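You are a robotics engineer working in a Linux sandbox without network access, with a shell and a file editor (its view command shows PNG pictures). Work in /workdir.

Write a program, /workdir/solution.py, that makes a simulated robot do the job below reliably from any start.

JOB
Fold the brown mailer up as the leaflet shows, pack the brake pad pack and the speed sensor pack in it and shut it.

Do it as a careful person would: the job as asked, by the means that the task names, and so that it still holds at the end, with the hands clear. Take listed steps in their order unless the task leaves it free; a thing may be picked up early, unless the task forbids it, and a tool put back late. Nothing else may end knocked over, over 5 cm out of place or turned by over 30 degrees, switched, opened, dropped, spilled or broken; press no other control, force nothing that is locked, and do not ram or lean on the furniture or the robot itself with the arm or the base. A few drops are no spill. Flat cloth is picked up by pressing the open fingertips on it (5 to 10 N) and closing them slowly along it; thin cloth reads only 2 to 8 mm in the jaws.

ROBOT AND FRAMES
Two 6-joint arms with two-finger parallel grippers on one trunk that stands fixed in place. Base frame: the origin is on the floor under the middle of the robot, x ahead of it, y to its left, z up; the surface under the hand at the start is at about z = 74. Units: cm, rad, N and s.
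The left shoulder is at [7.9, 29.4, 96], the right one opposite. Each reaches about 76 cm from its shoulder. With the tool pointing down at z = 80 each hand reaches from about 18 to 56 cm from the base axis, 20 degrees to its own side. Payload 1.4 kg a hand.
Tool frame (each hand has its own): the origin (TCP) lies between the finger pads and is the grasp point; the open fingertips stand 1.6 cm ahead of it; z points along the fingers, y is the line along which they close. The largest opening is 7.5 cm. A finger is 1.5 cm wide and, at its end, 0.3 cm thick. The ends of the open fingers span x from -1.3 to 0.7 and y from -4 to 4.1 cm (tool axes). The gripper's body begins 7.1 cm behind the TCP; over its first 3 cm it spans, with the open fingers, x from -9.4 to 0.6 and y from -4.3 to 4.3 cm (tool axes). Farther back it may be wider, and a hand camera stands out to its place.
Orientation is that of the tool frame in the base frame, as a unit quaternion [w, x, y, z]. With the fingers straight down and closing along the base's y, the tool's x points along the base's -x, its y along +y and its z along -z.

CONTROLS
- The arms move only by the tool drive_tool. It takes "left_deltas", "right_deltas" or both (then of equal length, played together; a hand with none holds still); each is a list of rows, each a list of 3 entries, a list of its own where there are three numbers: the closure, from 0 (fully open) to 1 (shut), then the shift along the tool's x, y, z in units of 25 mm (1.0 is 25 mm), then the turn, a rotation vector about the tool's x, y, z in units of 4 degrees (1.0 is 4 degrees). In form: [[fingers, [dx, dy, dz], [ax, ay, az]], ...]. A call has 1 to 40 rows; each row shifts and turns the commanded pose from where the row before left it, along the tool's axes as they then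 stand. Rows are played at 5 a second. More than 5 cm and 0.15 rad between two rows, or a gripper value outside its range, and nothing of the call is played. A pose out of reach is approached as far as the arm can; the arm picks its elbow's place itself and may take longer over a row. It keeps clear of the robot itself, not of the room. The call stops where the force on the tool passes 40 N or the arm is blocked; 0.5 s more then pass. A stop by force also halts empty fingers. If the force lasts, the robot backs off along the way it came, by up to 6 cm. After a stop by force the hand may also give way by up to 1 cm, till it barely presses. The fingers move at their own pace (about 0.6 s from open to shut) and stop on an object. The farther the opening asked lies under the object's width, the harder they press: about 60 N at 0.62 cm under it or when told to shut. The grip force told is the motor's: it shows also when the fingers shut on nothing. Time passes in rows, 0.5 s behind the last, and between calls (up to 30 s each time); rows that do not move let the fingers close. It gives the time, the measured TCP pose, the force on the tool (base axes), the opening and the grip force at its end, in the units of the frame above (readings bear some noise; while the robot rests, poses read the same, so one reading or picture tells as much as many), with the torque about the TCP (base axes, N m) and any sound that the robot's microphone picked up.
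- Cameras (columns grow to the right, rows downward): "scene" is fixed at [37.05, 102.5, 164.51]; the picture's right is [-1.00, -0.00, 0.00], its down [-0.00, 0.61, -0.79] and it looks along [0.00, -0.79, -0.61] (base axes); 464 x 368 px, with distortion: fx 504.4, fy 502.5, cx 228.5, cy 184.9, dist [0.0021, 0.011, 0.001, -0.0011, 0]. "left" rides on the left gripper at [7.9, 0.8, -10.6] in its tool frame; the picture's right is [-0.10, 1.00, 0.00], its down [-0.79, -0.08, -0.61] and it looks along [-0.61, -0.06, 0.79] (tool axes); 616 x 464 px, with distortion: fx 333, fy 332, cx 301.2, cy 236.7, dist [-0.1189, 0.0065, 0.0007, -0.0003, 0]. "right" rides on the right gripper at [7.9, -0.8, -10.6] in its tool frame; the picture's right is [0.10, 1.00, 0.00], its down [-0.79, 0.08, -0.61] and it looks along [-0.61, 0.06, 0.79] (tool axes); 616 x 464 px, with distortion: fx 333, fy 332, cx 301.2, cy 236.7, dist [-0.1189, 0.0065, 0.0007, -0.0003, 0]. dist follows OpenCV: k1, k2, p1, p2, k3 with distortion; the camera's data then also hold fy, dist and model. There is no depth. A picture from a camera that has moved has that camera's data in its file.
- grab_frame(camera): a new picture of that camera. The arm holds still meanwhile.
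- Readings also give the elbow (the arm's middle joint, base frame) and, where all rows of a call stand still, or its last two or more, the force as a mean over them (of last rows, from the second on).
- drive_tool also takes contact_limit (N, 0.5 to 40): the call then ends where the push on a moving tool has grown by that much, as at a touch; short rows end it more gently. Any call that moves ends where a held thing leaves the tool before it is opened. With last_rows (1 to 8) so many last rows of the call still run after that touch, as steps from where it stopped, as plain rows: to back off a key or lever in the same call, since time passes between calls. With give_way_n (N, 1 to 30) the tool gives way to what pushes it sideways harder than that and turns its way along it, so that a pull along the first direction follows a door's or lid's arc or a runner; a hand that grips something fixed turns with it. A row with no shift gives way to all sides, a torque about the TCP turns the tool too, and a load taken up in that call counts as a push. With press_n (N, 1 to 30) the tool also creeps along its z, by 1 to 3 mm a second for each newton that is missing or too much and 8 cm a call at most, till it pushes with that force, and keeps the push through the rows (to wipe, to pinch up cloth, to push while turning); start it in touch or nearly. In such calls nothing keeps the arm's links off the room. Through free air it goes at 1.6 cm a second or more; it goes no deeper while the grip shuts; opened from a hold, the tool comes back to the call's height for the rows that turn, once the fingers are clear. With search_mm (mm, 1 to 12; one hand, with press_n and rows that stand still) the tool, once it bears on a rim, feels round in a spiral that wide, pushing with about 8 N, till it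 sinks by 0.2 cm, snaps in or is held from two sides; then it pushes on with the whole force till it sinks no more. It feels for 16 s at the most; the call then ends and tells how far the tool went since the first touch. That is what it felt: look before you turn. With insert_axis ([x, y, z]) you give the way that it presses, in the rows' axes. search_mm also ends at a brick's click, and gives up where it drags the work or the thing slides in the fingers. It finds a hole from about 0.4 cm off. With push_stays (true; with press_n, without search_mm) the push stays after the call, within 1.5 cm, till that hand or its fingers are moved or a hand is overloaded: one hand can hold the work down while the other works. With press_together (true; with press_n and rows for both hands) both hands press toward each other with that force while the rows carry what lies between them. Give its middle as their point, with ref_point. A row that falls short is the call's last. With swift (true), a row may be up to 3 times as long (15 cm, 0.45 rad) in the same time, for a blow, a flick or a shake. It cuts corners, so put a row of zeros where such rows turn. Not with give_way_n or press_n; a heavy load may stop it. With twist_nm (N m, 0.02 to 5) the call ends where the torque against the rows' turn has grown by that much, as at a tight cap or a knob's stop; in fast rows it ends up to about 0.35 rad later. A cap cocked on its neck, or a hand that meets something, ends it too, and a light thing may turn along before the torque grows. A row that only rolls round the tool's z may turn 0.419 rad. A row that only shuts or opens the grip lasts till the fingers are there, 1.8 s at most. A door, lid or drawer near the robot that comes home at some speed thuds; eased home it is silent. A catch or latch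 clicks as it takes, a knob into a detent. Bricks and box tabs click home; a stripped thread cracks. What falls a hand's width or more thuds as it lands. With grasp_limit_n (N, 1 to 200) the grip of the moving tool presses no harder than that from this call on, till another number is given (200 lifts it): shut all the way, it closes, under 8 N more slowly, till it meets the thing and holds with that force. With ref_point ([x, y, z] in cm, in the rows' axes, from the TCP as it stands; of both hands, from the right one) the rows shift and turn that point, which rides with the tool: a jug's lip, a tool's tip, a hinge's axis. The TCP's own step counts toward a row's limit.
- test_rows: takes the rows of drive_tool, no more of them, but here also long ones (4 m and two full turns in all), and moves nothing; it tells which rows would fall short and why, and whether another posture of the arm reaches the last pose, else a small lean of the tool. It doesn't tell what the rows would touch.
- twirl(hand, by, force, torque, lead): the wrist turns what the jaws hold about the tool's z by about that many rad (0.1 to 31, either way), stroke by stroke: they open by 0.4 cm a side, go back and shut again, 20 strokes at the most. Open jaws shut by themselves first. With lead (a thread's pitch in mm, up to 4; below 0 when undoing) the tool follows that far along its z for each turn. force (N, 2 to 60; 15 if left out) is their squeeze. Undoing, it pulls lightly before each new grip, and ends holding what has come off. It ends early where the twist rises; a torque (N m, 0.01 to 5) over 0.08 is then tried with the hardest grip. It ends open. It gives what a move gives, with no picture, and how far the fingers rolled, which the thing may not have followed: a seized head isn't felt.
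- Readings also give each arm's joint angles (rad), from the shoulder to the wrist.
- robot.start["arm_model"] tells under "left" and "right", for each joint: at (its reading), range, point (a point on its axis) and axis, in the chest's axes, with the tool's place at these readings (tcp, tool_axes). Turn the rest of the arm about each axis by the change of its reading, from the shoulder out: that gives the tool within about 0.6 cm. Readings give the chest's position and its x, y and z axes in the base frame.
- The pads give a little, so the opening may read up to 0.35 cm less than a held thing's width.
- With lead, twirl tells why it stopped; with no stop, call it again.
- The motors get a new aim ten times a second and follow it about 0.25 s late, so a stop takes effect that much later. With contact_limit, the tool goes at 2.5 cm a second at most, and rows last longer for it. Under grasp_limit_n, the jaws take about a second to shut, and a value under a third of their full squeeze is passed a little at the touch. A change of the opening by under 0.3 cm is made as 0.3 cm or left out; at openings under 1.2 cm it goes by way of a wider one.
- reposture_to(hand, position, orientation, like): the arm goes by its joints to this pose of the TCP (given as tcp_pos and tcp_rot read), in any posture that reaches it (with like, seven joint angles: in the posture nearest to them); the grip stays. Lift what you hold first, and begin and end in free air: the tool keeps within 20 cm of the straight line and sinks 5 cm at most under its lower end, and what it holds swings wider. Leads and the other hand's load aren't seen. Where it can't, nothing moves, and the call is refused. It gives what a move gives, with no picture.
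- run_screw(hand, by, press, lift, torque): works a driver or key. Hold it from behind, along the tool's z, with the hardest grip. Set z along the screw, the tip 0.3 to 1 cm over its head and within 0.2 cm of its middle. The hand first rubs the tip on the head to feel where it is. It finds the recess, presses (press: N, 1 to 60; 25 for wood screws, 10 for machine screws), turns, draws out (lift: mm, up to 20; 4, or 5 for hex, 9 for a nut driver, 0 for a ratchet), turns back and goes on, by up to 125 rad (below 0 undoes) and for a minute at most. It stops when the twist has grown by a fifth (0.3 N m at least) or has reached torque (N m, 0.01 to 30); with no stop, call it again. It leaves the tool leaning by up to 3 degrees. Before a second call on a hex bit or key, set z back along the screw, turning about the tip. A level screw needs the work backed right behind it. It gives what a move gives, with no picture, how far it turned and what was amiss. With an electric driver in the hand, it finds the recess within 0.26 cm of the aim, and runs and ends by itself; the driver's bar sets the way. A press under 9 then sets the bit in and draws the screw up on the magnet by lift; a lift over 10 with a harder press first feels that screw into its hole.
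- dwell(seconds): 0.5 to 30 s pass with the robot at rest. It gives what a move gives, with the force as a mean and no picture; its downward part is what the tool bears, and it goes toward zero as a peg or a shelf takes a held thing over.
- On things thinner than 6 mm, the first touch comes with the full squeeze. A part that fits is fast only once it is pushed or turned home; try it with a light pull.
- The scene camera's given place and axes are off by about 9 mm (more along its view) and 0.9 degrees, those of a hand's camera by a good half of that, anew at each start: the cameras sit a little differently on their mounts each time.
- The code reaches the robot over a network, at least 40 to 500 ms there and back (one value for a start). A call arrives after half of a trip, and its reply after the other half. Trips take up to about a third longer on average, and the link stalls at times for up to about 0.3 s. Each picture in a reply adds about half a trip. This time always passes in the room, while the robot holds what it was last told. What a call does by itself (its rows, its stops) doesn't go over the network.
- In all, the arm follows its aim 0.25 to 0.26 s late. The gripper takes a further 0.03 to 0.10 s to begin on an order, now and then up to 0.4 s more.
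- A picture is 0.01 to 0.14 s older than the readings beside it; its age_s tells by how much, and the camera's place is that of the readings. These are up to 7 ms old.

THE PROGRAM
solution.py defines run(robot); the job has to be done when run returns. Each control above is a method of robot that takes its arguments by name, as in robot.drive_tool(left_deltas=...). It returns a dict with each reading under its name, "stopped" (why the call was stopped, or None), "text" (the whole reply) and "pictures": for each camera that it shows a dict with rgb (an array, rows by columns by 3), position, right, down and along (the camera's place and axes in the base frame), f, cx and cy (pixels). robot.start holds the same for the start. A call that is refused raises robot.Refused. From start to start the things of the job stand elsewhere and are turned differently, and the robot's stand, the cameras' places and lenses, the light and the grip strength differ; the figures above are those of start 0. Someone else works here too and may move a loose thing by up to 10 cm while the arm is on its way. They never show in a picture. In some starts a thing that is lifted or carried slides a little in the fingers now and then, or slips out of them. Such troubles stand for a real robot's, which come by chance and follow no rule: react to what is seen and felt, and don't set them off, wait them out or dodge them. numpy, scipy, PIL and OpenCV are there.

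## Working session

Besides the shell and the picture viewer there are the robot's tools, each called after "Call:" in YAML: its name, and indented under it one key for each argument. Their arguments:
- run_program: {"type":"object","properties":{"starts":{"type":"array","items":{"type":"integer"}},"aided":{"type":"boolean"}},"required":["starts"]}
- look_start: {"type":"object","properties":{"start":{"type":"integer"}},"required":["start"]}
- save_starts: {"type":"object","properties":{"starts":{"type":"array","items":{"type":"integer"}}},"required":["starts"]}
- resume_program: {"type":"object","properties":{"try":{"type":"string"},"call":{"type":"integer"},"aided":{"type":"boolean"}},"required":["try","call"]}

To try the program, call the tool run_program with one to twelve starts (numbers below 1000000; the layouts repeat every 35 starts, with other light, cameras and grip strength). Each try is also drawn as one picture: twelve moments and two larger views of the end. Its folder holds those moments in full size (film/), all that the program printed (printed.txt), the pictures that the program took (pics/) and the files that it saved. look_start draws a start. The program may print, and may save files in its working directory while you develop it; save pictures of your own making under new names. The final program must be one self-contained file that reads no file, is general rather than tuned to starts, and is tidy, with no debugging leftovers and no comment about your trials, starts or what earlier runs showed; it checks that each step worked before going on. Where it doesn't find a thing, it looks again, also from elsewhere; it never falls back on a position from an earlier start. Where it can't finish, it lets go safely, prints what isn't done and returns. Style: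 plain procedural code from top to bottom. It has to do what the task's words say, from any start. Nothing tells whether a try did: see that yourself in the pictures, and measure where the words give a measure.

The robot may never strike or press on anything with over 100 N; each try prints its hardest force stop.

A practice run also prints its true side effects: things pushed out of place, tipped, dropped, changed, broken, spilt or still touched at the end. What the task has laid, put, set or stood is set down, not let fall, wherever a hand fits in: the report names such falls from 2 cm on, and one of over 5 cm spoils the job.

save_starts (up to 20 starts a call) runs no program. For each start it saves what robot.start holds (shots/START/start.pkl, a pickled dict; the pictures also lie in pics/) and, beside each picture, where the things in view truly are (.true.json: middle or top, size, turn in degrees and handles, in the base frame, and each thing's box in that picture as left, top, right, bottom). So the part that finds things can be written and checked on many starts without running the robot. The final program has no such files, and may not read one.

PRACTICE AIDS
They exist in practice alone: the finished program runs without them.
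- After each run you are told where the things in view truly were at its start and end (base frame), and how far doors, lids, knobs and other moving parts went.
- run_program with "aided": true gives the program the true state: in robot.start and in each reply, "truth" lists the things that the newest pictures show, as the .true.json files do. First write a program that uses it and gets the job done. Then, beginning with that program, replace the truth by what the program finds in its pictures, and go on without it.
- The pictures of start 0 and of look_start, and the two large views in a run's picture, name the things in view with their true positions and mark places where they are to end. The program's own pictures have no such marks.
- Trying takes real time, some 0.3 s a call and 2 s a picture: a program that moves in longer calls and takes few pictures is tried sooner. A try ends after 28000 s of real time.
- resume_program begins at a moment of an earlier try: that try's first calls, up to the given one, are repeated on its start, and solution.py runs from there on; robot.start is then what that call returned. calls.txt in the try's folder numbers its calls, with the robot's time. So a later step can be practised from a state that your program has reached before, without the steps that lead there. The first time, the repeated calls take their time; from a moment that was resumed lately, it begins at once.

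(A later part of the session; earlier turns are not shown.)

```bash
cd /workdir; cat src/k_fold.py src/l_lid.py
```

```text
# ---------------------------------------------------------------- the front and the back wall

LIMIT = 118.0
FRONT_GRIP = [0, -7.8, MID]


def front_lift_way():
    """One pad presses against the front wall's edge and takes it up, about the back crease."""
    inward, gape = np.array([0, 1.0, 0]), 3.2
    edge, across = np.array([0, -11.37, 0]), inward * np.cos(0.2) + UP * np.sin(0.2)
    pad, more = edge + gape / 2 * across, dict(opening=gape, grip=ALL, under=("back", "base"))
    way = [stop(pad - 0.9 * inward + 3 * UP, **more), stop(pad - 0.6 * inward + 0.7 * UP, exact=0.12, **more),
           stop(pad - 0.6 * inward, step=0.3, **more), stop(pad - 0.6 * inward, force=-6 * UP, pause=0.2, **more),
           stop(pad, force=6 * inward - 4 * UP, step=0.2, pause=0.5, **more), stop(pad, force=12 * inward - 3 * UP, pause=0.5, **more)]
    for angle, push, lift in ((4, 12, 0.5), (8, 12, 1), (13, 12, 1.6), (20, 12, 2), (30, 12, 2), (41, 12, 2), (52, 12, 2),
                              (40, 6, 1), (28, 0, 0)):
        folds = {"base": angle, "back": angle, "front": 4.3 * lift}
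        force = turn("x", -angle) @ [0, push, lift]
        way.append(stop(on_panel("front", edge, dict(FLAT, **folds)) + pad - edge, force=force, step=0.4 + angle / 80, folds=folds, **more))
        if push == 12:
            way[-1].update(pause=0.2, near=2.0)
    way.append(stop(way[-1]["tip"] - 2 * inward + UP, folds=folds, **more))
    return way, straddles(across, range(-30, 31, 10))


def on_front(base, back, front, down=0.0, ahead=0.0):
    """The stop of a hand that grips the front wall."""
    return riding("front", FRONT_GRIP, {"base": base, "back": back, "front": front}, force=turn("x", -base) @ [0, 0, ahead] - down * UP,
                  grip=ALL, under=("back", "base"), step=1.2)


def walls_way(raised):
    """The raised front wall is gripped, swung over the back crease and back, and then folded over its own."""
    R, folds = turn("x", -35), {"base": raised, "back": raised}
    middle = on_panel("front", [0, -9.6, MID], dict(FLAT, **folds))
    more = dict(opening=5.0, under=("back", "base"), folds=folds)
    reach = [stop(middle - 4 * R[:, 1], R, **more), stop(middle + 1.8 * R[:, 1], R, exact=0.15, grip=ALL, **more)]
    reach.append(dict(reach[-1], opening=0.0, rows=4, exact=0, pause=0.2))
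    held = [on_front(a, a, f, ahead=2) for a, f in ((20, 15), (40, 5), (60, 0))] + [on_front(76, 76, 0, 4, 3.8), on_front(88, 88, 0, 13, 2.5)]
    swing = [on_front(a, a, 0, down, push) for a, down, push in ((97, 12, 0), (108, 10, -2), (LIMIT, 8, -3))]
    swing += [on_front(100, 100, 0, 7), on_front(82, 82, 0, 4), on_front(66, 66, 0, 2), on_front(45, 66, 5), on_front(22, 66, 20),
              on_front(0, 66, 45, 4)] + [on_front(0, 66, a, 6) for a in (70, 95, LIMIT)]
    swing[2]["pause"] = swing[-1]["pause"] = 1.5
    return reach + held, swing + [on_front(0, 66, 92, 4), on_front(0, 66, 68)]


def plan_walls():
    """The plans for the swing, with the hand that holds the back wall down, and for the first lift; or None."""
    (lift, straddling), (held, swing) = front_lift_way(), walls_way(18)
    plan = best_plan(held + swing, shifted(grips([0, 1], range(-40, 41, 10)), [(x, 0, 0, abs(x) / 30) for x in (-3, 0, 3)]),
                     holding_way(held), holds([(x, y, 0, abs(abs(x) - 3) / 30) for x in (-5, -3, 3, 5) for y in (8.4, 9.2)]))
    first = plan and best_plan(lift, shifted(straddling, [(plan["other"]["shift"][0], 0, 0, 0)]), holding_way(lift),
                               [(plan["other"]["axes"], 0, plan["other"]["shift"])], hands=[plan["hand"]])
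    return first and (plan, first)


def raise_walls():
    plans = plan_walls()
    if not plans:
        raise Hitch("the hands find no room for this")
    plan, first = plans
    dev_plan(plan)
    hand, lift = plan["hand"], front_lift_way()[0]
    press(plan["other"], 20)
    for _ in range(4):
        approach(first, lift[0])
        if not move(hand, in_room(first, lift[1:])):
            let_go(hand, 3.3)
        S["folds"].update(base=18, back=18)
        travel(hand, in_room(plan, walls_way(18)[0])[0])
        if observe({("base", "back"): range(0, 31, 3)}, 0.5) and S["folds"]["base"] > 9:
            break
    else:
        raise Hitch("the front wall's edge does not come up")
    held, swing = walls_way(S["folds"]["base"])
    go(plan, held)
    S["folds"].update(held[-1]["folds"])
    let_go(OTHER[hand])
    withdraw([OTHER[hand]])
    S["folds"].update(swing[-1]["folds"])
    go(plan, swing)
    let_go(hand, 4)


def over_front(front, height, **more):
    return riding("front", [0, FRONT_GRIP[1] - height, MID], {"front": front}, grip=("front",), **more)


def gripping_front(height=0.0):
    front = S["folds"]["front"]
    return [over_front(front, height + 6, opening=4), over_front(front, height, opening=4, exact=0.15), over_front(front, height, rows=4, pause=0.2)]


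def carry_box(goal):
    """Takes the front wall and slides the mailer toward a pose, as far as one grip allows."""
    release()
    front, options = S["folds"]["front"], shifted(grips([0, 1], range(-40, 41, 10)), [(x, 0, 0, abs(x) / 30) for x in (-4, 0, 4)])
    for share in (1, 0.7, 0.5, 0.3):
        poses = passage(share * change_to(goal), 7)
        way = [over_front(front, 0.3, box=pose) for pose in poses[1:]] + [over_front(front, 0, box=poses[-1], exact=0.15)]
        way += [over_front(front, 0, box=poses[-1], opening=4, pause=0.2), over_front(front, 6, box=poses[-1], opening=4)]
        plan = best_plan(gripping_front() + way, options)
        if plan and plan["score"] > 0.3:
            break
    plan = plan or choose(gripping_front() + way, options)
    dev_plan(plan)
    follow(plan, gripping_front())
    S["box"] = poses[-1]
    go(plan, way)


def pushing(name, spot, angle, force=0.0, **more):
    """The stop of a closed fingertip on a panel's outer face."""
    s = riding(name, np.r_[spot, -0.35], {name: angle})
    return stop(s["tip"], force=force * s["R"][:, 2], folds={name: angle}, touch=(name,), **dict(dict(step=1.2), **more))


def overbend_front(side):
    """A fingertip presses the front wall far over, so that it springs back upright."""
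    now, spot, out = S["folds"]["front"], [5.0 * side, -10.2], np.array([0, -1.0, 0])
    first, lead = pushing("front", spot, now)["tip"], {"front": max(now, 70)}
    way = [stop(first + 5 * out + 3 * UP, folds=lead), stop(first + 1.2 * out, folds=lead, touch=("front",))]
    way += [pushing("front", spot, a, f, step=0.8) for a, f in ((78, 3), (95, 5), (110, 6), (125, 6), (138, 7))]
    way.append(pushing("front", spot, 150, 13, pause=2))
    way += [pushing("front", spot, a) for a in (135, 115, 98, 84)]
    way.append(stop(way[-1]["tip"] + 5 * out + 2 * UP, folds={"front": 85}))
    spots = [(side * x, y, 0, abs(x - 12) / 30) for x in (8, 12, 14, 17) for y in (0, 3.5)]
    under = [dict(s, under=["base"] + [panel + mark for panel in ("outer", "top", "inner") for mark in "+-"]) for s in way]
    plan = choose([dict(s, sway=0.0) for s in way], pokes(-out, range(-60, 61, 20), (25, 35, 45, 55), 40), holding_way(under), holds(spots))
    press(plan["other"], 22)
    follow(plan, way)
    S["folds"]["front"] = 85
    let_go(plan["other"]["hand"])


# ---------------------------------------------------------------- the ears and the side walls

UPRIGHT = 88.0


def hold_stop(front=UPRIGHT, down=12.0, **more):
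    return over_front(front, 0, force=-down * UP, **more)


def release():
    """The hand that holds the front wall lets it spring back gently and goes away."""
    hold = S.pop("hold", None)
    if hold:
        rest = hold["rest"]
        go(hold, [hold_stop(rest + 2, 0), over_front(rest + 2, 0, opening=4, pause=0.2), over_front(rest, 6, opening=4)])
        S["folds"]["front"] = rest
    withdraw()


def while_held(way, options, side):
    """Plans a way for one hand while the other holds the front wall upright, and has it take that hold."""
    hold, holding = S.get("hold"), [dict(hold_stop(), folds=s.get("folds", {})) for s in way]
    plan = hold and best_plan(way, options, holding, [(hold["axes"], 0, hold["shift"])], hands=[OTHER[hold["hand"]]])
    if plan and plan["score"] > 0.15:
        dev_plan(plan)
        return plan
    release()
    rest = S["folds"]["front"]
    choices = shifted(grips([0, 1], range(-40, 41, 10), -25 * side), [(-side * x, 0, 0, (6 - x) / 20) for x in (6, 3)])
    plan = choose(way, options, holding + gripping_front(), choices)
    follow(plan["other"], gripping_front() + [hold_stop(rest), hold_stop()])
    S["hold"] = dict(plan["other"], rest=rest)
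    S["folds"]["front"] = UPRIGHT
    return plan


def fold_ear(name):
    """A fingertip pushes an ear round into the box, so far that it springs back square."""
    side, end = (1 if "+" in name else -1), (1 if "back" in name else -1)
    now = S["folds"][name]

    def at(angle, force=0.0, **more):
        s = pushing(name, [12.6 * side, 8.5 * end], angle, force * (0.3 + angle / 230))
        return dict(s, R=turn("z", -side * end * 0.25 * (angle - 90)), **more)

    behind, away = at(now - 38, folds={}, touch=()), np.array([side, 0.4 * end, 0.7])
    way = [dict(behind, tip=behind["tip"] + d * away) for d in (6, 3, 0)] + [at(a, 2.2 + 0.4 * end) for a in np.linspace(now + 10, 160 + 4 * end, 7)]
    way[3]["grip"] = way[4]["grip"] = (name,)
    way[-1]["pause"] = 2.0
    way += [at(125), at(100), at(78, folds={name: 90})]
    way.append(dict(way[-1], tip=way[-1]["tip"] + [5 * side, 0, 4]))
    follow(while_held(way, pokes([-side, 0], range(-50, 51, 10), (25, 35, 45, 55), 40, 15), side), way)
    S["folds"][name] = 90


def flap_stop(side, x, z, tilt, opening, angles, push=(0, 0), **more):
    """A stop, by its outer fingertip, of a hand that leans out over a side flap and closes across it."""
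    R, names = turn("y", tilt * side), [name + MARK[side] for name in ("outer", "top", "inner")]
    folds = dict(zip(names, angles))
    for ear in ("front ear" + MARK[side], "back ear" + MARK[side]):
        folds[ear] = max(S["folds"][ear], angles[0])
        if angles[0] > 80:
            names.append(ear)
    return stop([x * side, 0, z] - R[:, 0] * side * opening / 2, R, opening, [push[0] * side, 0, push[1]], folds=folds, grip=names, **more)


def raise_side(side):
    """The box is lifted for a finger to get under a side flap, which it then swings up."""
    def wedge(x, z, angle, force=0.0, **more):
        a = np.radians(angle)
        return flap_stop(side, x, z, 52, 0, (angle, 0, 0), push=(-force * np.sin(a), force * np.cos(a)), **more)

    under = [wedge(26, 4, 0), wedge(23, 1.2, 0), wedge(18.8, 1.2, 0, exact=0.3)]
    swing = [wedge(*at, step=1) for at in ((17, 3.2, 35, 2), (14.5, 4, 52, 3), (12, 4.4, 66, 4))]
    swing += [wedge(10.2, 4.6, 83, 5, step=1, pause=2), wedge(12, 4.4, 66), wedge(15, 4, 52), wedge(23, 5, 50)]
    plan = while_held(under + swing, straddles([1, 0, 0], range(-40, 41, 10)), side)
    follow(plan, under[:2])
    go(S["hold"], [hold_stop(down=0), hold_stop(down=0, box=np.r_[S["box"], 4.5])])
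    go(plan, under[2:])
    go(S["hold"], [hold_stop(down=0, exact=0.15), hold_stop()])
    go(plan, swing)
    S["folds"]["outer" + MARK[side]] = 45


def on_ear(side, back, out=0.0, down=0.0, **more):
    name = "back ear" + MARK[side]
    return riding(name, [side * (11.2 + out), 7.9 + out, MID], {"back": back}, force=[0, 0, -down, 0, -0.02 * side * down, 0],
                  grip=(name,), sway=0.03, **more)


def on_wall(side, out=0.0, down=0.0, **more):
    names = [name + MARK[side] for name in ("outer", "top", "inner", "front ear", "back ear")]
    return stop([8.98 * side, -0.5 * out, 3 + out], force=[0, 0, -down, 0, -0.02 * side * down, 0], grip=names, sway=0.03, **more)


def rolled(side):
    return S["folds"]["top" + MARK[side]] + S["folds"]["inner" + MARK[side]] > 165 and S["folds"]["outer" + MARK[side]] > 83


def squeezing(side, z, opening, down=0.0):
    return flap_stop(side, 9.4, z, 0, opening, (90, 85, 95), push=(-1.5, -down), step=0.3, pause=0.4)


def leading(side, angle, opening, push=0.0):
    """The inner fingertip stays on one spot of a side flap while it swings up."""
    a, tilt = np.radians(angle), np.radians(58)
    x, z = 9.45 + 9.8 * np.cos(a) + opening * np.cos(tilt), 9.8 * np.sin(a) - opening * np.sin(tilt)
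    folds = [max(angle + 8, S["folds"]["outer" + MARK[side]])] + [S["folds"][name + MARK[side]] for name in ("top", "inner")]
    return flap_stop(side, x, z, 58, opening, folds, push=(-push, 0), step=0.8)


def seat_tabs(plan, side):
    """The rolled wall is stroked downward under a light pinch, until its tabs click into their slots."""
    for gap, first in ((1.0, 1.0), (0.92, 0.5), (0.9, 0.9), (1.0, 0.5)):
        for way in ([(3.0, first, 0)], [(0.9, gap, 4)], [(0.9, gap, 8)], [(1.0, 1.4, 0), (3.0, 1.4, 0)]):
            if not S["clicks"]:
                go(plan, [squeezing(side, *at) for at in way])
    let_go(plan["hand"], 3.0)


def roll_side(side):
    """One finger pushes the outer wall upright while the other takes the inner wall over its top and down."""
    release()
    flap, back = [name + MARK[side] for name in ("outer", "top", "inner")], S["folds"]["back"]
    first = leading(side, S["folds"][flap[0]] - 17, 2.0)
    lead = [dict(first, tip=first["tip"] + [6 * side, 0, 2]), first]
    lead += [leading(side, *at) for at in ((45, 4, 0.5), (60, 5.5, 1), (75, 6.6, 1.5), (88, 7.2, 2)) if at[0] > S["folds"][flap[0]] - 10]
    roll = [flap_stop(side, x, z, tilt, w, angles, push=(-f, -d), step=0.8, exact=0.3, mend=2.0) for x, z, tilt, w, angles, f, d in (
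        (11.3, 3.3, 58, 7, (90, 20, 12), 1, 0), (9.7, 3.0, 57, 6.5, (90, 35, 20), 1.5, 0.5), (9.6, 3.0, 45, 5.8, (90, 60, 20), 2, 1),
        (9.6, 3.0, 32, 5.1, (90, 85, 20), 2.5, 1), (9.55, 2.8, 16, 4.3, (90, 95, 35), 2.5, 1), (9.5, 2.3, 2, 3.3, (90, 95, 55), 2.5, 1))]
    pinch = [squeezing(side, z, w, down) for z, w, down in ((2.4, 2.5, 0), (2.7, 1.9, -2), (3.0, 1.4, -3))]
    way = [dict(s, folds=dict(s["folds"], back=max(back, 88)), sway=0.06) for s in lead + roll + [squeezing(side, 1.5, 1.7, 12)]]
    options = shifted(straddles([1, 0, 0], range(-45, 46, 5)), [(0, -y, 0, y / 20) for y in (0, 1)])
    if rolled(-side):
        reach = [on_wall(-side, 6, opening=4), on_wall(-side, opening=4, exact=0.15), on_wall(-side, rows=4, pause=0.2)]
        held = [on_wall(-side, down=14)] * 2
        plan = choose(way, options, held[1:] * len(way) + reach, options)
    else:
        reach = [on_ear(-side, back, 5.5, opening=3), on_ear(-side, back, opening=3, exact=0.15), on_ear(-side, back, rows=4, pause=0.2)]
        held = [on_ear(-side, back, down=6), on_ear(-side, 79, down=12), on_ear(-side, 87, down=12)]
        plan = choose(way, options, held[-1:] * len(way) + reach,
                      shifted(grips([0, -1], [side * p for p in range(25, 61, 5)], side * 30), [(0, 0, 0, 0)]))
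    follow(plan["other"], reach + held[:-1])
    S["folds"].update(held[-2].get("folds", {}))
    follow(plan, lead)
    go(plan["other"], held[-1:])
    go(plan, roll)
    S["clicks"] = 0
    go(plan, pinch)
    seat_tabs(plan, side)
    let_go(plan["other"]["hand"], 3.5)
    S["folds"].update(zip(flap, (90, 82, 98) if S["clicks"] else (55, 50, 40)), back=87)


def seat_side(side):
    """One hand alone seats a rolled wall whose tabs have not clicked."""
    way = [dict(squeezing(side, z, 3.0), force=np.zeros(6), step=1, exact=exact, sway=0.03) for z, exact in ((9, 0), (7, 0.2), (3.5, 0))]
    plan = choose(way + [dict(squeezing(side, 1.5, 1.7, 12), sway=0.03)], shifted(straddles([1, 0, 0], range(-45, 46, 5)), [(0, -1, 0, 0)]))
    follow(plan, way)
    seat_tabs(plan, side)


# ---------------------------------------------------------------- the lid

PALM = 8.7
PINCHED = 118


def while_steadied(side, way, options):
    """One hand takes the front wall on one side, slides the box home and holds it down, while the other goes a way."""
    home, holder, reach = S["home"], "right" if side > 0 else "left", gripping_front(1)
    held = over_front(S["folds"]["front"], 1, force=-12 * UP, box=home)
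    choices = shifted(grips([0, 1], range(-60, 61, 10), 25 * side), [(side * x, 0, 0, 0) for x in (2, 4, 6)])
    plan = choose([dict(s, box=home) for s in way], options, [held] * len(way) + reach, choices, hands=[OTHER[holder]])
    follow(plan["other"], reach)
    S["box"] = home.copy()
    go(plan["other"], [dict(held, force=held["force"] / 6, exact=0.3), held])
    follow(plan, way)
    let_go(holder, 3.5)


def at_wing(side, angle, opening, lid=0.0, push=0.0, out=0.0, **more):
    """The stop of a hand that has one fingertip on a wing's outer face and the other behind the lid."""
    name = "wing" + MARK[side]
    x, _, z = on_panel(name, [11.6 * side, 0, 0], dict(FLAT, **{name: angle}))
    folds = {name: np.clip(angle, S["folds"][name] * (angle < 90), 172), "lid": S["folds"]["lid"] + lid}
    force = push * np.array([-side * np.sin(np.radians(angle)), -np.cos(np.radians(angle)), 0])
    return riding("lid", [x + side * out, 17.0, z - opening / 2], folds, opening=opening, force=force, grip=(name, "lid"), sway=0.03, **more)


def fold_wing(side):
    """A wing is swept round, pinched flat on the lid and let go again."""
    name = "wing" + MARK[side]
    now = S["folds"][name]
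    behind = [dict(at_wing(side, now - 30, 3.0, out=out, exact=0.3 * (out == 0)), grip=()) for out in (6, 0)]
    sweep = [at_wing(side, *at, step=1) for at in ((20, 3, 9, 1.3), (50, 4, 11, 2.3), (80, 5.2, 5, 3), (105, 5.2, 0, 3), (130, 4.2, 0, 2.5)) if at[0] > now]
    sweep[-1]["exact"] = 0.3
    pinch = [at_wing(side, 148, 2.2, step=0.6), at_wing(side, 172, 0.7, step=0.6), dict(at_wing(side, 172, 0.7), opening=0.0, pause=0.6)]
    leave = [at_wing(side, a, w, step=1) for a, w in ((140, 3.6), (110, 5.2), (85, 5.2))] + [at_wing(side, 85, 5.2, out=5)]
    leave = [dict(s, folds={name: max(s["folds"][name], 96)}) for s in leave]
    options = shifted(grips([-side, 0], [side * p for p in range(10, 71, 10)], 35 * side), [(0, 0, 0, 0)])
    while_steadied(-side, behind + sweep + pinch + leave, options)
    S["folds"][name] = 95


def crease_tuck():
    """The tuck is gripped and bent forward as far as the wrist goes."""
    def at(tuck, out=0.0, **more):
        return riding("tuck", [0, 23.9 + out, MID], {"tuck": tuck}, force=[0, (tuck - now) / 50, 0], grip=("tuck", "lid"), sway=0.03, **more)

    now = S["folds"]["tuck"]
    way = [at(now, 6, opening=4), at(now, opening=4, exact=0.2), at(now, rows=4, pause=0.2)] + [at(a) for a in np.linspace(now, 78, 5)[1:]]
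    way += [dict(s, force=np.zeros(6)) for s in (at(42), at(42, opening=4, pause=0.2), at(42, 6, opening=4))]
    while_steadied(1 if S["home"][1] > 0 else -1, way, shifted(grips([0, -1], range(-60, 61, 10)), [(x, 0, 0, abs(x) / 30) for x in (-4, 0, 4)]))
    S["folds"]["tuck"] = 38


def palm_tuck():
    """The open hand comes down over the lid, and its palm presses the tuck's edge down."""
    def at(tuck, lean, force=0.0, up=0.0, **more):
        folds, R = {"tuck": tuck, "lid": 0.0}, turn("x", lean)
        edge = on_panel("tuck", [0, 27.5, 0], dict(S["folds"], **folds))
        return stop(edge + R @ [0, 1.7, up - PALM], R, JAW, -force * R[:, 2], 0.8, folds=folds, clasp=("tuck", "lid"), sway=0.03, **more)

    now = S["folds"]["tuck"]
    way = [at(now, 32, up=PALM + 1), at(now, 20, up=4.5), at(now, 12, up=1, exact=0.3)]
    way += [at(*a) for a in ((60, 14, 2), (80, 24, 3.8), (100, 29, 4.2)) if a[0] > now]
    way += [at(119, 29, 8, pause=1), at(95, 27, 2), at(68, 20, up=0.5), at(68, 32, up=PALM + 1)]
    follow(choose(way, shifted(straddles([0, 1, 0], [0]), [(x, 0, 0, abs(x) / 30) for x in range(-8, 9, 2)])), way)
    S["folds"]["tuck"] = 63


def over_lid(lid, tuck, a, c, push=(0, 0), lean=0.0, gape=7.0, **more):
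    """The stop of an open hand with one fingertip on the lid and one on the tuck, at distances from the crease between them.

    Where one of the distances is None, that finger stands off by the gape, and the hand leans as told.
    """
    folds, apart = dict(S["folds"], lid=lid, tuck=tuck), turn("x", lean) @ [0, gape, 0]
    far = on_panel("lid", [0, 22.43 - a, 0], folds) if a else on_panel("tuck", [0, 22.43 + c, 0], folds) + apart
    near = on_panel("tuck", [0, 22.43 + c, 0], folds) if c else far - apart
    span = far - near
    return stop((far + near) / 2, turn("x", np.degrees(np.arctan2(span[2], span[1]))), np.linalg.norm(span), [0, push[0], -push[1]],
                folds={"lid": lid, "tuck": max(tuck, 0)}, grip=("lid", "tuck"), sway=0.0, **dict(dict(step=0.8), **more))


def swing_lid():
    """The lid and the tuck are pinched to a V and swung down until the tuck is in the box."""
    lid, tuck = S["folds"]["lid"], S["folds"]["tuck"]
    above = dict(over_lid(lid, tuck - 15, None, 3.6, exact=0.3), folds={})
    way = [dict(above, tip=above["tip"] + 3 * UP, exact=0), above]
    way += [over_lid(lid + 3, b, None, 3.6, (0, f), gape=w) for b, f, w in ((88, 1.5, 6.5), (110, 4, 5.2))]
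    way += [over_lid(lid + 3, PINCHED, 2.4, 3.7, (0, 3), exact=0.3)]
    way += [over_lid(a, PINCHED, 2.7, 3.7, (0, 2.5), exact=0.3) for a in (20, 33, 46, 56, 64, 70) if a > lid + 8]
    way += [over_lid(74, 105, 2.7, 2.7, (0, 4), step=0.2), over_lid(78, 100, 2.7, None, (0, 5), 24, 5, step=0.25)]
    way += [over_lid(78, 100, 2.7, None, (0, 5), 15, 6.5), over_lid(72, 100, 2.7, None, lean=15, gape=6.5)]
    way.append(dict(way[-1], tip=way[-1]["tip"] + 7 * UP, step=1.5))
    follow(choose(way, shifted(straddles([0, 1, 0], range(-50, 51, 10)), [(x, 0, 0, abs(x) / 20) for x in (-2, 0, 2)])), way)
    S["folds"].update(lid=68, tuck=95)


def press_lid():
    """A closed hand presses the lid home."""
    def at(lid, force=0.0, up=0.0, **more):
        folds = {"lid": lid, "tuck": 100}
        return stop(on_panel("lid", [0, 20.6, -0.3], dict(S["folds"], **folds)) + up * UP, force=-force * UP, folds=folds,
                    touch=("lid", "tuck"), sway=0.0, **more)

    now = min(S["folds"]["lid"], 80)
    way = [at(now, up=4), at(now, up=0.7, exact=0.3), at(82, 3, step=0.5), at(89, 6, step=0.3), at(91, 14, pause=1.0), at(88, step=0.3),
           at(now, up=4, step=0.6)]
    follow(choose(way, pokes([0, 1], (-60, -30, 0, 30, 60), (0, 15, 30), 10)), way)
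    S["folds"].update(lid=90, tuck=90)
```

```bash
cd /workdir; cat src/i_packs.py src/m_job.py src/x_dev.py; cat off.py sm.py lg.sh sub.py
```

```text
# ---------------------------------------------------------------- the packs

def at_pack(x, y, yaw, height, **more):
    """The stop of a hand over a pack that lies, in the mailer's frame, with its length along a heading."""
    return stop([x, y, 0.45 + height], turn("z", yaw - 90), sway=0.03, **more)


def pose_in_mailer(pack):
    return np.r_[to_mailer(pack["at"])[:2], pack["yaw"] - S["box"][2]]


def find_pack(name):
    """Makes sure that a pack's place is known, by looking from here or else from elsewhere."""
    if name in S["packs"] or note_pack(name, [look(hand) for hand in HANDS]) or note_pack(name, views_round(2)):
        return
    if not any(note_pack(name, look_round(headings)) for headings in SWEEPS):
        raise Hitch("the %s is not to be seen" % name)


def taking_way(name, pose, height):
    width, more = S["packs"][name]["size"][1], dict(grip=(name,), touch=("base",))
    gape = min(width + 2.6, JAW)
    return [at_pack(*pose, 7, opening=gape), at_pack(*pose, 2.6, opening=gape, exact=0.25, **more),
            at_pack(*pose, 0.1, opening=gape, step=0.4, pause=0.2, near=1.1, **more), at_pack(*pose, 0.1, opening=width - 0.55, rows=4, pause=0.2, **more),
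            at_pack(*pose, height, opening=width - 0.55, **more)]


def putting_way(name, pose, floor, height):
    width, more = S["packs"][name]["size"][1], dict(grip=(name,), touch=("base",))
    way = [at_pack(*pose, z, opening=width - 0.55, exact=0.25, **more) for z in (height, floor + 1.1)]
    way[1]["near"] = 1.2
    way.append(at_pack(*pose, floor, opening=width - 0.55, step=0.4, **more))
    return way + [at_pack(*pose, z, opening=width + 0.9, **more) for z in (floor, floor + 1, max(height, 8))]


def plan_carry(name, goals, height):
    """How a hand takes a pack to the first of some goals (x, y, heading, floor) that it can: (plan, turn, goal), or None."""
    start, options = pose_in_mailer(S["packs"][name]), straddles([1, 0, 0], np.arange(-45, 46, 2.5))
    takes = [(half, taking_way(name, start + [0, 0, half], height)) for half in (0, 180)]
    takes = [(half, way) for half, way in takes if any(rate(hand, way, options, 1) for hand in HANDS)]
    for goal in goals if takes else []:
        plans = [(best_plan(way + putting_way(name, goal[:3], goal[3], height), options), half, goal) for half, way in takes]
        plans = [plan for plan in plans if plan[0] and plan[0]["score"] > 0.15]
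        if plans:
            return max(plans, key=lambda plan: plan[0]["score"] - plan[0]["cost"])


def carry_pack(name, plan, half, goal, height):
    """Takes a pack, as it is seen from above it, and sets it down, as it is seen in the hand."""
    hand, expected = plan["hand"], pose_in_mailer(S["packs"][name]) + [0, 0, half]
    dev_plan(plan)
    travel(hand, in_room(plan, taking_way(name, expected, height))[0])
    if not note_pack(name, [look(hand)]):
        raise Hitch("the pack is not where it was")
    change = pose_in_mailer(S["packs"][name]) - expected
    change[2] = wrap(2 * change[2]) / 2
    if np.abs(change * [1, 1, 0.2]).max() > 3:
        raise Hitch("the pack has moved")
    take, put = taking_way(name, expected + change, height), putting_way(name, goal[:3], goal[3], height)
    del S["packs"][name]
    go(plan, take[1:-1])
    if abs(S[hand]["opening"] - take[-1]["opening"] - 0.4) > 0.7 or S[hand]["squeeze"] < 8:
        raise Hitch("the fingers did not close on the pack")
    S[hand]["load"] = 3.5
    go(plan, take[-1:])
    if height > 5:
        travel(hand, in_room(plan, put)[0])
        view = look(hand)
        track([view, look(OTHER[hand])])
        tip = pose_of(hand)[0]
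        sight = sight_pack(name, developed(view), tip[2] - 0.55, 0.5)
        slid = to_mailer(sight["at"]) - to_mailer(tip) + [0, 0, 0.55] if sight["miss"] < 0.5 else np.zeros(3)
        dev_note("slid", slid, sight)
        put = [dict(s, tip=s["tip"] - np.clip(slid, [0, -3, -1], [0, 3, 0])) for s in put]
    go(plan, put[:1])
    if S[hand]["squeeze"] < 8:
        raise Hitch("the pack has slipped out")
    go(plan, put[1:3])
    S[hand]["load"] = 0.0
    go(plan, [dict(put[3], rows=3)] + put[4:])


def pull_pack(name):
    """A fingertip on a pack that no hand can take draws it nearer and turns it."""
    pack = S["packs"][name]
    hand = "left" if pack["at"][1] > 0 else "right"
    toward = np.array([36, 22 * SIDE[hand], TABLE]) - pack["at"]
    toward, top = (toward * min(1, 11 / np.linalg.norm(toward))) @ box_frame(S["box"])[1], to_mailer(pack["at"]) + [0, 0, pack["size"][2]]
    end = turn("z", pose_in_mailer(pack)[2])[:, 0]
    top, more = top + 1.5 * end * np.sign(end @ toward), dict(grip=(name,))
    way = [stop(top + 6 * UP), stop(top + UP, exact=0.3, **more), stop(top, step=0.3, **more), stop(top, force=-5 * UP, **more),
           stop(top + toward, force=3 * unit(toward) - 5 * UP, step=0.8, **more), stop(top + toward, **more), stop(top + toward + 6 * UP)]
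    plan = choose(way, pokes([1, 0], range(0, 360, 30), (0, 20, 35, 50), 0))
    del S["packs"][name]
    travel(plan["hand"], in_room(plan, way)[0])
    go(plan, way[1:])


def in_the_way(places):
    """Whether packs at some places would be in the way of the mailer or the hands."""
    return np.min([np.linalg.norm(places[..., :2] - middle, axis=-1) for middle in S["needed"]], 0) < 31


def park(name):
    """Sets a pack aside, where it is out of the way and easy to take again."""
    find_pack(name)
    places, goals = GRID[::3, ::3].reshape(-1, 3), []
    reach = places[:, :2] - np.c_[6 + 0 * places[:, 0], 30 * np.sign(places[:, 1])]
    cost = np.linalg.norm(places - S["packs"][name]["at"], axis=1) / 4 + np.abs(np.linalg.norm(reach, axis=1) - 36)
    fine = (S["inside"][cell(places)] > 7) & (S["apart"][cell(places)] > 7) & ~in_the_way(places) & (cost < 45) & (places[:, 0] > 8)
    for other, pack in S["packs"].items():
        fine &= (other == name) | (np.linalg.norm(places - pack["at"], axis=1) > 13)
    for shift in ((2.5, 0, 0), (-2.5, 0, 0), (0, 2.5, 0), (0, -2.5, 0)):
        fine &= ~in_the_way(places + shift)
    for k in [k for k in np.argsort(cost) if fine[k]][:60:2]:
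        goals.append(np.r_[to_mailer(places[k])[:2], np.degrees(np.arctan2(reach[k, 1], reach[k, 0])) - S["box"][2], 0.0])
    carry = plan_carry(name, goals, 2.8)
    if carry:
        carry_pack(name, *carry, 2.8)
    else:
        pull_pack(name)
    find_pack(name)


def in_box(name):
    return name in S["packs"] and (np.abs(to_mailer(S["packs"][name]["at"])) < [7, 3.2, 2.6]).all()


def put_in(name, side):
    """Lays a pack in one half of the box."""
    find_pack(name)
    if not in_box(name):
        carry = plan_carry(name, [np.array([2.95 * side, 0.5 * PACKS[name][0] - 4.15, 90, 0.3])], 9)
        if not carry:
            return park(name)
        carry_pack(name, *carry, 9)
        withdraw()
        find_pack(name)


# ---------------------------------------------------------------- the job

def fold(name):
    return S["folds"][name]


def bend(what, name, least, step, most=130):
    """Works on one crease until it rests at some least angle."""
    achieve(what, lambda: fold(name) >= least, step, {name: range(0, most + 1, 5)})


def bring_home(slack):
    achieve("bring the box home", lambda: near_to(S["home"], slack), lambda: carry_box(S["home"]), tries=6)


def lay_out():
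    survey()
    first = choose_places()
    dev_note("places", first, S["home"])
    withdraw()
    for name in PACKS:
        achieve("set the %s aside" % name, lambda: name in S["packs"] and not in_the_way(S["packs"][name]["at"]), lambda: park(name))
    achieve("turn the blank", lambda: near_to(first, 4) and walls_can_rise(S["box"]), lambda: drag_blank(first), tries=10)
    track(views_round(5))


def fold_front_and_back():
    achieve("raise the front and back walls", lambda: min(fold("front"), fold("back")) > 50, raise_walls,
            {"back": range(0, 96, 5), "front": range(0, 96, 5)})
    bring_home(2.5)
    bend("stand the front wall up", "front", 78, lambda: overbend_front(1))


def fold_ears():
    bring_home(3.5)
    for name in ("back ear+", "front ear+", "back ear-", "front ear-"):
        bend("fold the " + name[:-1], name, 78, lambda: fold_ear(name))


def lock_side(side):
    def step():
        bring_home(2.5)
        (seat_side if rolled(side) else roll_side)(side)

    flap = tuple(name + MARK[side] for name in ("outer", "top", "inner"))
    shapes = [(90, 82, 98), (90, 70, 108)] + [(a, b, c) for a in (40, 55, 70, 85) for b in (5, 25, 45, 65) for c in (5, 25, 45, 65)]
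    S["clicks"] = 0
    achieve("lock a side wall", lambda: S["clicks"] and rolled(side), step,
            {flap: shapes, **{name: () for name in flap}, "back": range(50, 95, 5), "wing" + MARK[side]: range(0, 80, 8)})
    fix({**dict(zip(flap, shapes[0])), "front ear" + MARK[side]: 90, "back ear" + MARK[side]: 90, "front": 89, "back": 90, "base": 0})


def fold_sides():
    for side in (-1, 1):
        bend("raise a side wall", "outer" + MARK[side], 33, lambda: raise_side(side), 90)
    for side in (1, -1):
        lock_side(side)


def pack_both():
    for name, side in ((BRAKE, -1), (SENSOR, 1)):
        achieve("pack the " + name, lambda: in_box(name), lambda: put_in(name, side), tries=6)
        S["packs"].pop(name)


def fold_lid():
    for side in (-1, 1):
        bend("fold a wing", "wing" + MARK[side], 86, lambda: fold_wing(side))
    bend("crease the tuck", "tuck", 25, crease_tuck)
    bend("fold the tuck", "tuck", 53, palm_tuck)


def shut_lid():
    bring_home(2.0)
    bend("bring the tuck into the box", "lid", 58, swing_lid, 95)
    S["folds"]["lid"] = min(fold("lid"), 80)
    bend("press the lid shut", "lid", 87, press_lid, 95)


STAGES = (lay_out, fold_front_and_back, fold_ears, fold_sides, pack_both, fold_lid, shut_lid)


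def run(robot):
    set_up(robot)
    left = list(STAGES)
    try:
        while left:
            left[0]()
            left.pop(0)
    except (Hitch, robot.Refused) as hitch:
        print("Stopped: %s. Not done: %s." % (hitch, ", ".join(stage.__name__.replace("_", " ") for stage in left)))
        hands_off()
    withdraw()


import pickle, time, copy
np.set_printoptions(precision=1, suppress=True, linewidth=200)
NAMES={'front wall':'front','back wall':'back','lid':'lid','tuck flap':'tuck'}
for w,m in (('right','+'),('left','-')):
    NAMES.update({w+' front ear':'front ear'+m,w+' back ear':'back ear'+m,w+' lid wing':'wing'+m,w+' outer wall':'outer'+m,w+' wall top':'top'+m,w+' inner wall':'inner'+m})
DEV={'log':None,'adopt':False,'scene':False,'n':0}
def say(*a):
    line=' '.join(str(x) for x in ('t%.0f'%S['reply']['t'],)+a)
    if DEV['log']: DEV['log'].write(line+'\n'); DEV['log'].flush()
    else: print(line)
def dev_reply(reply):
    if reply['stopped'] or 'out of reach' in reply['text']:
        say('STOP',(reply['stopped'] or '').split(';')[0][11:90],[l[-110:] for l in reply['text'].split('\n') if 'reach' in l] or '')
        if 'blocked' in (reply['stopped'] or ''):
            for h in HANDS: say('  lag',h,(100*(S[h]['aim']-S[h]['q'])).round(),forward(h,S[h]['aim'])[0]-forward(h,S[h]['q'])[0],np.array(reply[h+'_wrist_force']))
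    if reply.get('heard'): say('HEARD',reply['heard'])
def ang(R): return 'tilt%.0f az%.0f'%(np.degrees(np.arccos(np.clip(-R[2,2],-1,1))),np.degrees(np.arctan2(R[1,2],R[0,2])))
def dev_plan(p):
    o=p.get('other')
    if 'reply' in S: say('plan',p['hand'],'%.2f'%p['score'],p['shift'],ang(p['axes']),'| %s %s'%(o['shift'],ang(o['axes'])) if o and 'axes' in o else '')
def dev_travel(hand,n,m):
    if m<0: say('travel',hand,n,'%.2f'%m)
def dev_note(*a): say(*a)
def dev_step(what): mark(what)
def read_truth(r):
    return {t['name'].replace('brown mailer ','').replace('brown mailer','base'):t for t in r.get('truth') or []}
def rep(h,tag=''):
    o,B=box_frame(S['box']); a=S[h]
    say(tag,h[0],'tip',to_mailer(pose_of(h)[0]),'F',B.T@S['reply'][h+'_wrist_force'],'op',a['opening'],a['squeeze'])
def dev_stop(h,goal):
    if S.get('verbose') and S.get('only',h)==h:
        rep(h,'%s'%to_mailer(goal['tip']))
        if (S['verbose']>2 or S.get('cam')) and (goal.get('touch') or goal.get('grip')): peek(cams=S.get('cam',(h,)))
class Counted:
    def __init__(s,robot,n=0): s.r=robot; s.last=robot.start; s.n=n; s.start=robot.start; s.Refused=robot.Refused
    def __getattr__(s,name):
        def call(**k):
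            s.n+=1
            s.last=getattr(s.r,name)(**k)
            return s.last
        return call
def snapshot(): return copy.deepcopy({k:v for k,v in S.items() if k not in('robot','reply')})
def mark(tag):
    say('MARK',tag,'call',S['robot'].n)
    pickle.dump(snapshot(),open('state_%d.pkl'%S['robot'].n,'wb'))
def run_dir(run):
    import glob
    return glob.glob('/workdir/runs/%s'%(run if isinstance(run,str) else '%03d_*'%run))[0]
def resume(robot,run,call):
    S.clear(); S.update(pickle.load(open(run_dir(run)+'/state_%d.pkl'%call,'rb')))
    S['robot']=Counted(robot,call); S['reply']=dict(robot.start); S.setdefault('fixed',{}); S['verbose']=0; S.pop('only',0); S.pop('cam',0); DEV['log']=open('log.txt','w')
    old={h:S[h]['q'].copy() for h in HANDS}; wait(0.5)
    if max(np.abs(old[h]-S[h]['q']).max() for h in HANDS)>.015: say('REPLAY DIFFERS',[(S[h]['q']-old[h])*1e3 for h in HANDS])
def begin(robot):
    set_up(Counted(robot)); DEV['log']=open('log.txt','w')
CENTRES={'base':(0,0),'lid':(0,16.94),'tuck':(0,24.97),'back':(0,8.55),'front':(0,-8.5)}
for s_,m in ((1,'+'),(-1,'-')): CENTRES.update({n+m:(s_*x,y) for n,(x,y) in {'wing':(10.31,17.04),'front ear':(11.47,-8.42),'back ear':(11.47,8.45),'outer':(12.22,0),'top':(15.46,0),'inner':(18.57,0)}.items()})
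def true_state(T,folds,box):
    folds=dict(folds); known={NAMES[n]:t['now'] for n,t in T.items() if n in NAMES}; folds.update(known)
    pts={NAMES.get(n,n):np.array(t['centre']) for n,t in T.items() if n in NAMES or n=='base'}
    free=[n for n in folds if n not in known]; x0=np.array([folds[n] for n in free])
    if 'base' in T: box=np.r_[T['base']['centre'][:2],box[2]+wrap(T['base']['yaw']-box[2])]
    def res(x):
        o,B=box_frame(x[:3]); pl=folded(dict(folds,**dict(zip(free,x[3:]))))
        return np.concatenate([o+B@(pl[n][0]@np.r_[CENTRES[n],MID]+pl[n][1])-p for n,p in pts.items()]+[(x[3:]-x0)*.002,(x[:3]-box)*.002])
    r=least_squares(res,np.r_[box,x0]); folds.update(zip(free,r.x[3:]))
    if abs(folds['base'])<.8: folds['base']=0.
    return r.x[:3],folds,np.abs(r.fun).max()
def short(n): return n.replace('front ear','fe').replace('back ear','be')
def show(folds): return ' '.join('%s=%.0f'%(short(n),a) for n,a in folds.items() if abs(a)>1.5)
def peek(tag='',cams=('scene',),quiet=False):
    T={}
    for c in cams: T.update(read_truth(S['robot'].grab_frame(camera=c)))
    box,folds,e=true_state(T,S['folds'],S['box'])
    if not quiet: say('  TRUE',tag,box,show({n+'?'*(n!='base' and n not in [NAMES.get(k) for k in T]):a for n,a in folds.items() if tag or abs(a-S.get('shown',FLAT)[n])>1.5}))
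    if not quiet: S['shown']={n:a if tag or abs(a-S.get('shown',FLAT)[n])>1.5 else S.get('shown',FLAT)[n] for n,a in folds.items()}
    return box,folds
_view_of=view_of
def view_of(hand,picture):
    raw=dict(hand=hand,picture=dict(picture,rgb=cv2.imencode('.png',np.asarray(picture['rgb']))[1]),arms={h:{k:S[h][k] for k in('q','lag','opening')} for h in HANDS},truth=getattr(S['robot'],'last',{}).get('truth'),t=S['reply']['t'],call=S['robot'].n)
    v=_view_of(hand,picture); v['raw']=raw; return v
def cook(raw):
    for h in HANDS: S[h].update(raw['arms'][h])
    v=_view_of(raw['hand'],dict(raw['picture'],rgb=cv2.imdecode(raw['picture']['rgb'],1))); v['raw']=raw; return v
def compare(T,worked=()):
    if not T: return ''
    box,folds,e=true_state(T,S['folds'],S['box']); known=[NAMES[n] for n in T if n in NAMES]+['base']; wk=[n for k in worked or () for n in np.atleast_1d(k)]
    d=S['box']-box; d[2]=wrap(d[2])
    return 'err%s %s'%(d,' '.join('%s=%.0f/%.0f'%(short(n),S['folds'][n],folds[n]) for n in known if abs(S['folds'][n]-folds[n])>3 or n in wk and len(wk)<5))
_track=track
def track(views,worked=None,stir=1.0):
    before=snapshot(); t0=time.process_time(); ok=_track(views,worked,stir); T={}
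    for v in views: T.update(read_truth(v['raw']))
    if DEV['scene']: T.update(read_truth(S['robot'].grab_frame(camera='scene')))
    if DEV['log']:
        for k in ('inside','apart'): before.pop(k)
        pickle.dump(dict(S=before,raws=[v['raw'] for v in views],worked=worked,stir=stir,T=T),open('obs_%04d.pkl'%S['robot'].n,'wb'))
    say(' obs%d'%S['robot'].n,''.join(v['hand'][0] for v in views),'%.2f'%S['share'],'' if ok else 'LOST',S['box'],compare(T,worked) or ' '.join('%s=%.0f'%(short(n),S['folds'][n]) for k in worked or () for n in np.atleast_1d(k)),'cpu%.0f'%(time.process_time()-t0) if time.process_time()-t0>2 else '')
    return ok
_note_pack=note_pack
def note_pack(name,views):
    ok=_note_pack(name,views); T={}
    for v in views: T.update(read_truth(v['raw']))
    p=S['packs'].get(name)
    say(' pack',name[:5],(p['at'],round(p['yaw']),p['size'][2],round(p['miss'],2)) if ok else 'LOST',(T[name]['centre'],T[name]['yaw']) if name in T else '')
    return ok
def stages(first,last=99):
    try:
        for st in STAGES[first:last+1]:
            st(); say('DONE',st.__name__,show(S['folds'])); mark(st.__name__)
    except Hitch as e:
        say('GAVE UP',e); print('GAVE UP',e); hands_off()
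    withdraw()
_print=print
def print(*a):
    _print(*a)
    if DEV['log']: say('!',*a)
import glob
exec(compile(''.join(open(f).read() for f in sorted(glob.glob('/workdir/src/[a-w]_*.py'))+['/workdir/src/x_dev.py']),'all','exec'))
def play(aims,**o):
    for h,s in aims.items():
        a=S[h]; a['aim'],a['asked']=s[-1]; a['opening']=a['asked']; a['q']=S[h].get('last',a['aim']); a['lag']=np.zeros(6)
    S['reply']['t']+=.2*max(len(s) for s in aims.values())+.7
    return True
_af=against_friction
def against_friction(hand,route):
    S[hand]['last']=route[-1][0]; return _af(hand,route)
def settle(*a,**k): pass
def wait(s): pass
def mark(*a): pass
def look(hand): return {'hand':hand}
def developed(v): return v
def track(*a,**k): return True
def sight_pack(*a,**k): return {'miss':9}
def note_pack(name,views):
    S['packs'][name]=dict(S['true'][name]); return True
_cp=carry_pack
def carry_pack(name,plan,half,goal,height):
    global note_pack
    old=note_pack; n=[0]
    def note_pack(name,views):
        n[0]+=1
        if n[0]==2: S['true'][name].update(at=to_room([goal[0],goal[1],goal[3]]),yaw=goal[2]+S['box'][2]); say('carried',name[:5],S['true'][name]['at'])
        return old(name,views)
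    for h in HANDS: S[h]['squeeze']=50
    try: _cp(name,plan,half,goal,height)
    finally: note_pack=old
_pp=pull_pack
def pull_pack(name):
    p=S['true'][name]; _pp(name); h='left' if p['at'][1]>0 else 'right'; t=np.array([36,22*SIDE[h],TABLE])-p['at']; p['at']=p['at']+t*min(1,11/np.linalg.norm(t)); say('pulled',name[:5],p['at'])
_go=go
def go(plan,way):
    _go(plan,way)
    if way and way[-1]['opening']<1.1 and way[-1]['opening']>.8: S['clicks']=1
def layout(n):
    import json
    class R: start=pickle.load(open('/workdir/shots/%d/start.pkl'%n,'rb'))
    set_up(R); S['reply']=dict(S['reply']); S['robot']=Fake(); T={}
    for f in glob.glob('/workdir/shots/%d/pics/*.true.json'%n):
        d=json.load(open(f))
        for t in (d if isinstance(d,list) else d.get('things',[])): T[t['name']]=t
    S['true']={k:dict(at=np.r_[T[k]['centre'][:2],TABLE],yaw=T[k]['yaw'],size=PACKS[k]) for k in PACKS}
    S['packs']=copy.deepcopy(S['true']); S['box']=np.r_[T['brown mailer']['centre'][:2],T['brown mailer']['yaw']]
    m=glob.glob('/workdir/maps/%d.pkl'%n)
    if m: S['inside'],S['apart']=pickle.load(open(m[0],'rb'))
    else: S['inside']=GRID[...,0]-22
def survey(): pass
def state(run,call):
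    S.clear(); S.update(pickle.load(open(run_dir(run)+'/state_%d.pkl'%call,'rb'))); S['reply']={'t':0}; S.setdefault('fixed',{}); S['verbose']=0; S.pop('only',0); S.pop('cam',0); S['robot']=Fake(); S['true']=copy.deepcopy(S['packs'])
_choose=choose
def choose(way,options,*a,**k):
    try: return _choose(way,options,*a,**k)
    except Hitch:
        if S.get('why',1):
            for h in HANDS: print(' why',h,'each',[len(rate(h,[s],options,999)) for s in way],'cum',[len(rate(h,way[:i+1],options,999)) for i in range(len(way))],'other',len(rate(OTHER[h],a[0],a[1],999)) if a and a[0] else '')
        raise
class Fake:
    n=0; start={'t':0}
    def grab_frame(s,**k): return {}
def resume(robot,run,call): state(run,call); S['robot']=Fake()
def peek(*a,**k): return S['box'],S['folds']
def rep(*a,**k): pass
class Planned(Exception): pass
def score_of(f,n=1):
    """scores of the first n plans that f makes"""
    global dev_plan
    import copy
    got=[]; old=dev_plan; keep=copy.deepcopy({k:v for k,v in S.items() if k!='robot'}); S['why']=0
    def dev_plan(p):
        got.append(p)
        if len(got)>=n: raise Planned
    try: f()
    except (Planned,Hitch): pass
    dev_plan=old; S.pop('hold',None); S.update(keep)
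    return got
def explain(hand,way,options,top=2):
    """per stop: joint room, body gap, card clearance (and which) for the best options"""
    res=[]
    for o in options:
        row=[]
        for s in in_room(dict(axes=o[0],shift=o[2] if len(o)>2 else np.zeros(3)),way):
            q,room=inverse(hand,s['tip']-TIP*s['R'][:,2],s['R'])
            row.append((q,(room-.03)/.15,(gap_to_body(hand,q)-.8-np.linalg.norm(s['force'])/8)/2.5,s))
        if min(min(r[1],r[2]) for r in row)<-1.5: continue
        cl=[clearance(*arm_balls(hand,r[0],r[3]['opening']),r[3]) for r in row]
        res.append((min(min(r[1],r[2],c) for r,c in zip(row,cl)),o,row,cl))
    for sc,o,row,cl in sorted(res,key=lambda r:-r[0])[:top]:
        out=[]
        for k,(r,c) in enumerate(zip(row,cl)):
            if min(r[1],r[2],c)<max(sc+.3,.5):
                if c<min(r[1],r[2]):
                    C,rad=arm_balls(hand,r[0],r[3]['opening']); at=r[3]; worst=(9,)
                    for n in list(PANELS):
                        if n in at.get('grip',()) or n in at.get('touch',()) or n in at.get('clasp',()): continue
                        g=dict(gaps_to_card(to_mailer(C,at.get('box')),dict(S['folds'],**at.get('folds',{}))))[n]-rad
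                        if n in SWAYING: g=g-at.get('sway',.1)*np.maximum(C[:,2]-77,0)
                        g=g/np.where(np.arange(len(rad))<FINGERS,.5,1.3); i=g.argmin()
                        worst=min(worst,(g[i],n,'fing' if i<FINGERS else 'body' if i<FINGERS+14 else 'cam' if i<FINGERS+17 else 'arm'))
                    out.append('%d:%.1f %s'%(k,c,'/'.join(worst[1:]) if worst[0]<c+.05 else 'touched/table'))
                else: out.append('%d:%s%.1f'%(k,'joint' if r[1]<r[2] else 'chest',min(r[1],r[2]))+(' q%s'%r[0][3:].round(1) if r[1]<r[2] else ''))
        print(' %s %.2f %s |'%(hand,sc,ang(o[0])),'; '.join(out))
def why(f,top=2):
    global choose
    old=choose
    def choose(way,options,ow=None,oo=None,hands=HANDS):
        for h in hands: explain(h,way,options,top)
        if ow:
            print(' other:')
            for h in hands: explain(OTHER[h],ow,oo,1)
        raise Planned
    try: f()
    except Planned: pass
    choose=old
import sys,glob,re
for pre in sys.argv[1:]:
  for d in sorted(glob.glob('/workdir/runs/%s*'%pre)):
    try: L=open(d+'/log.txt').read().replace('np.float64','').replace('array','').split('\n')
    except: continue
    out=[]; last=''; plan=''; worst=0
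    for l in L:
        w=l.split()
        if len(w)<2: continue
        if w[1].startswith('obs'):
            if 'LOST' in l: out.append('LOST@'+w[1][3:])
            m=re.search(r'err\[(.*?)\](.*)',l)
            if m:
                e=[abs(float(x)) for x in m.group(1).split()]; last=re.sub(r'cpu\d+','',m.group(2)).strip()
                if max(e[0],e[1],e[2]/3)>.8: out.append('ERR%s@%s'%(e,w[1][3:]))
        elif w[1]=='plan':
            if float(w[3])<.35: out.append('p%s'%w[3])
        elif w[1]=='MARK':
            if '_' in w[2]: out.append('#%s %s\n  '%(w[2],w[0]))
            else: out.append('%s{%s}%s;'%(''.join(x[:4] for x in w[2:-2] if x not in('the','a')),last[:70],w[-1])); last=''
        elif w[1]=='!': out.append('!'+' '.join(w[2:]))
        elif w[1]=='HEARD': out.append('H:'+' '.join(w[2:])[:25])
        elif w[1]=='STOP' and 'left the tool' not in l: out.append('STOP(%s %s)'%(w[0],' '.join(w[2:])[:60]))
        elif w[1]=='travel' and float(w[4])<-.3: out.append('trav%s@%s'%(w[4],w[0]))
        elif w[1]=='pack' and 'LOST' in l: out.append('packLOST')
    print('==',d.split('/')[-1],' '.join(out))
    p=open(d+'/printed.txt').read()
    if 'Traceback' in p or 'Error' in p: print(p[-600:])
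# usage: lg.sh RUNDIRPREFIX FROM TO [WIDTH]
for d in runs/$1*; do echo -n "== $d"; sed 's/np.float64//g; s/array//g; s/  */ /g; s/\[ /[/g; s/ \]/]/g' $d/log.txt | awk -v a=${2:-0} -v b=${3:-99999} '{t=substr($1,2)+0} t>=a && t<=b' | awk '/ TRUE /{sub(/^t[0-9]+ TRUE/,"");printf " =>%s",$0;next}/ MARK /{printf " M%s",$NF;next}{printf "\n%s",$0}END{print ""}' | cut -c1-${4:-170}; done
def sub(f,*pairs):
    s=open('/workdir/src/'+f).read()
    for a,b in pairs:
        assert s.count(a)==1,(f,a,s.count(a))
        s=s.replace(a,b)
    open('/workdir/src/'+f,'w').write(s)
def cut(f,a,b,new):
    s=open('/workdir/src/'+f).read()
    i=s.index(a); j=s.index(b,i) if b else len(s)
    open('/workdir/src/'+f,'w').write(s[:i]+new+s[j:])
```

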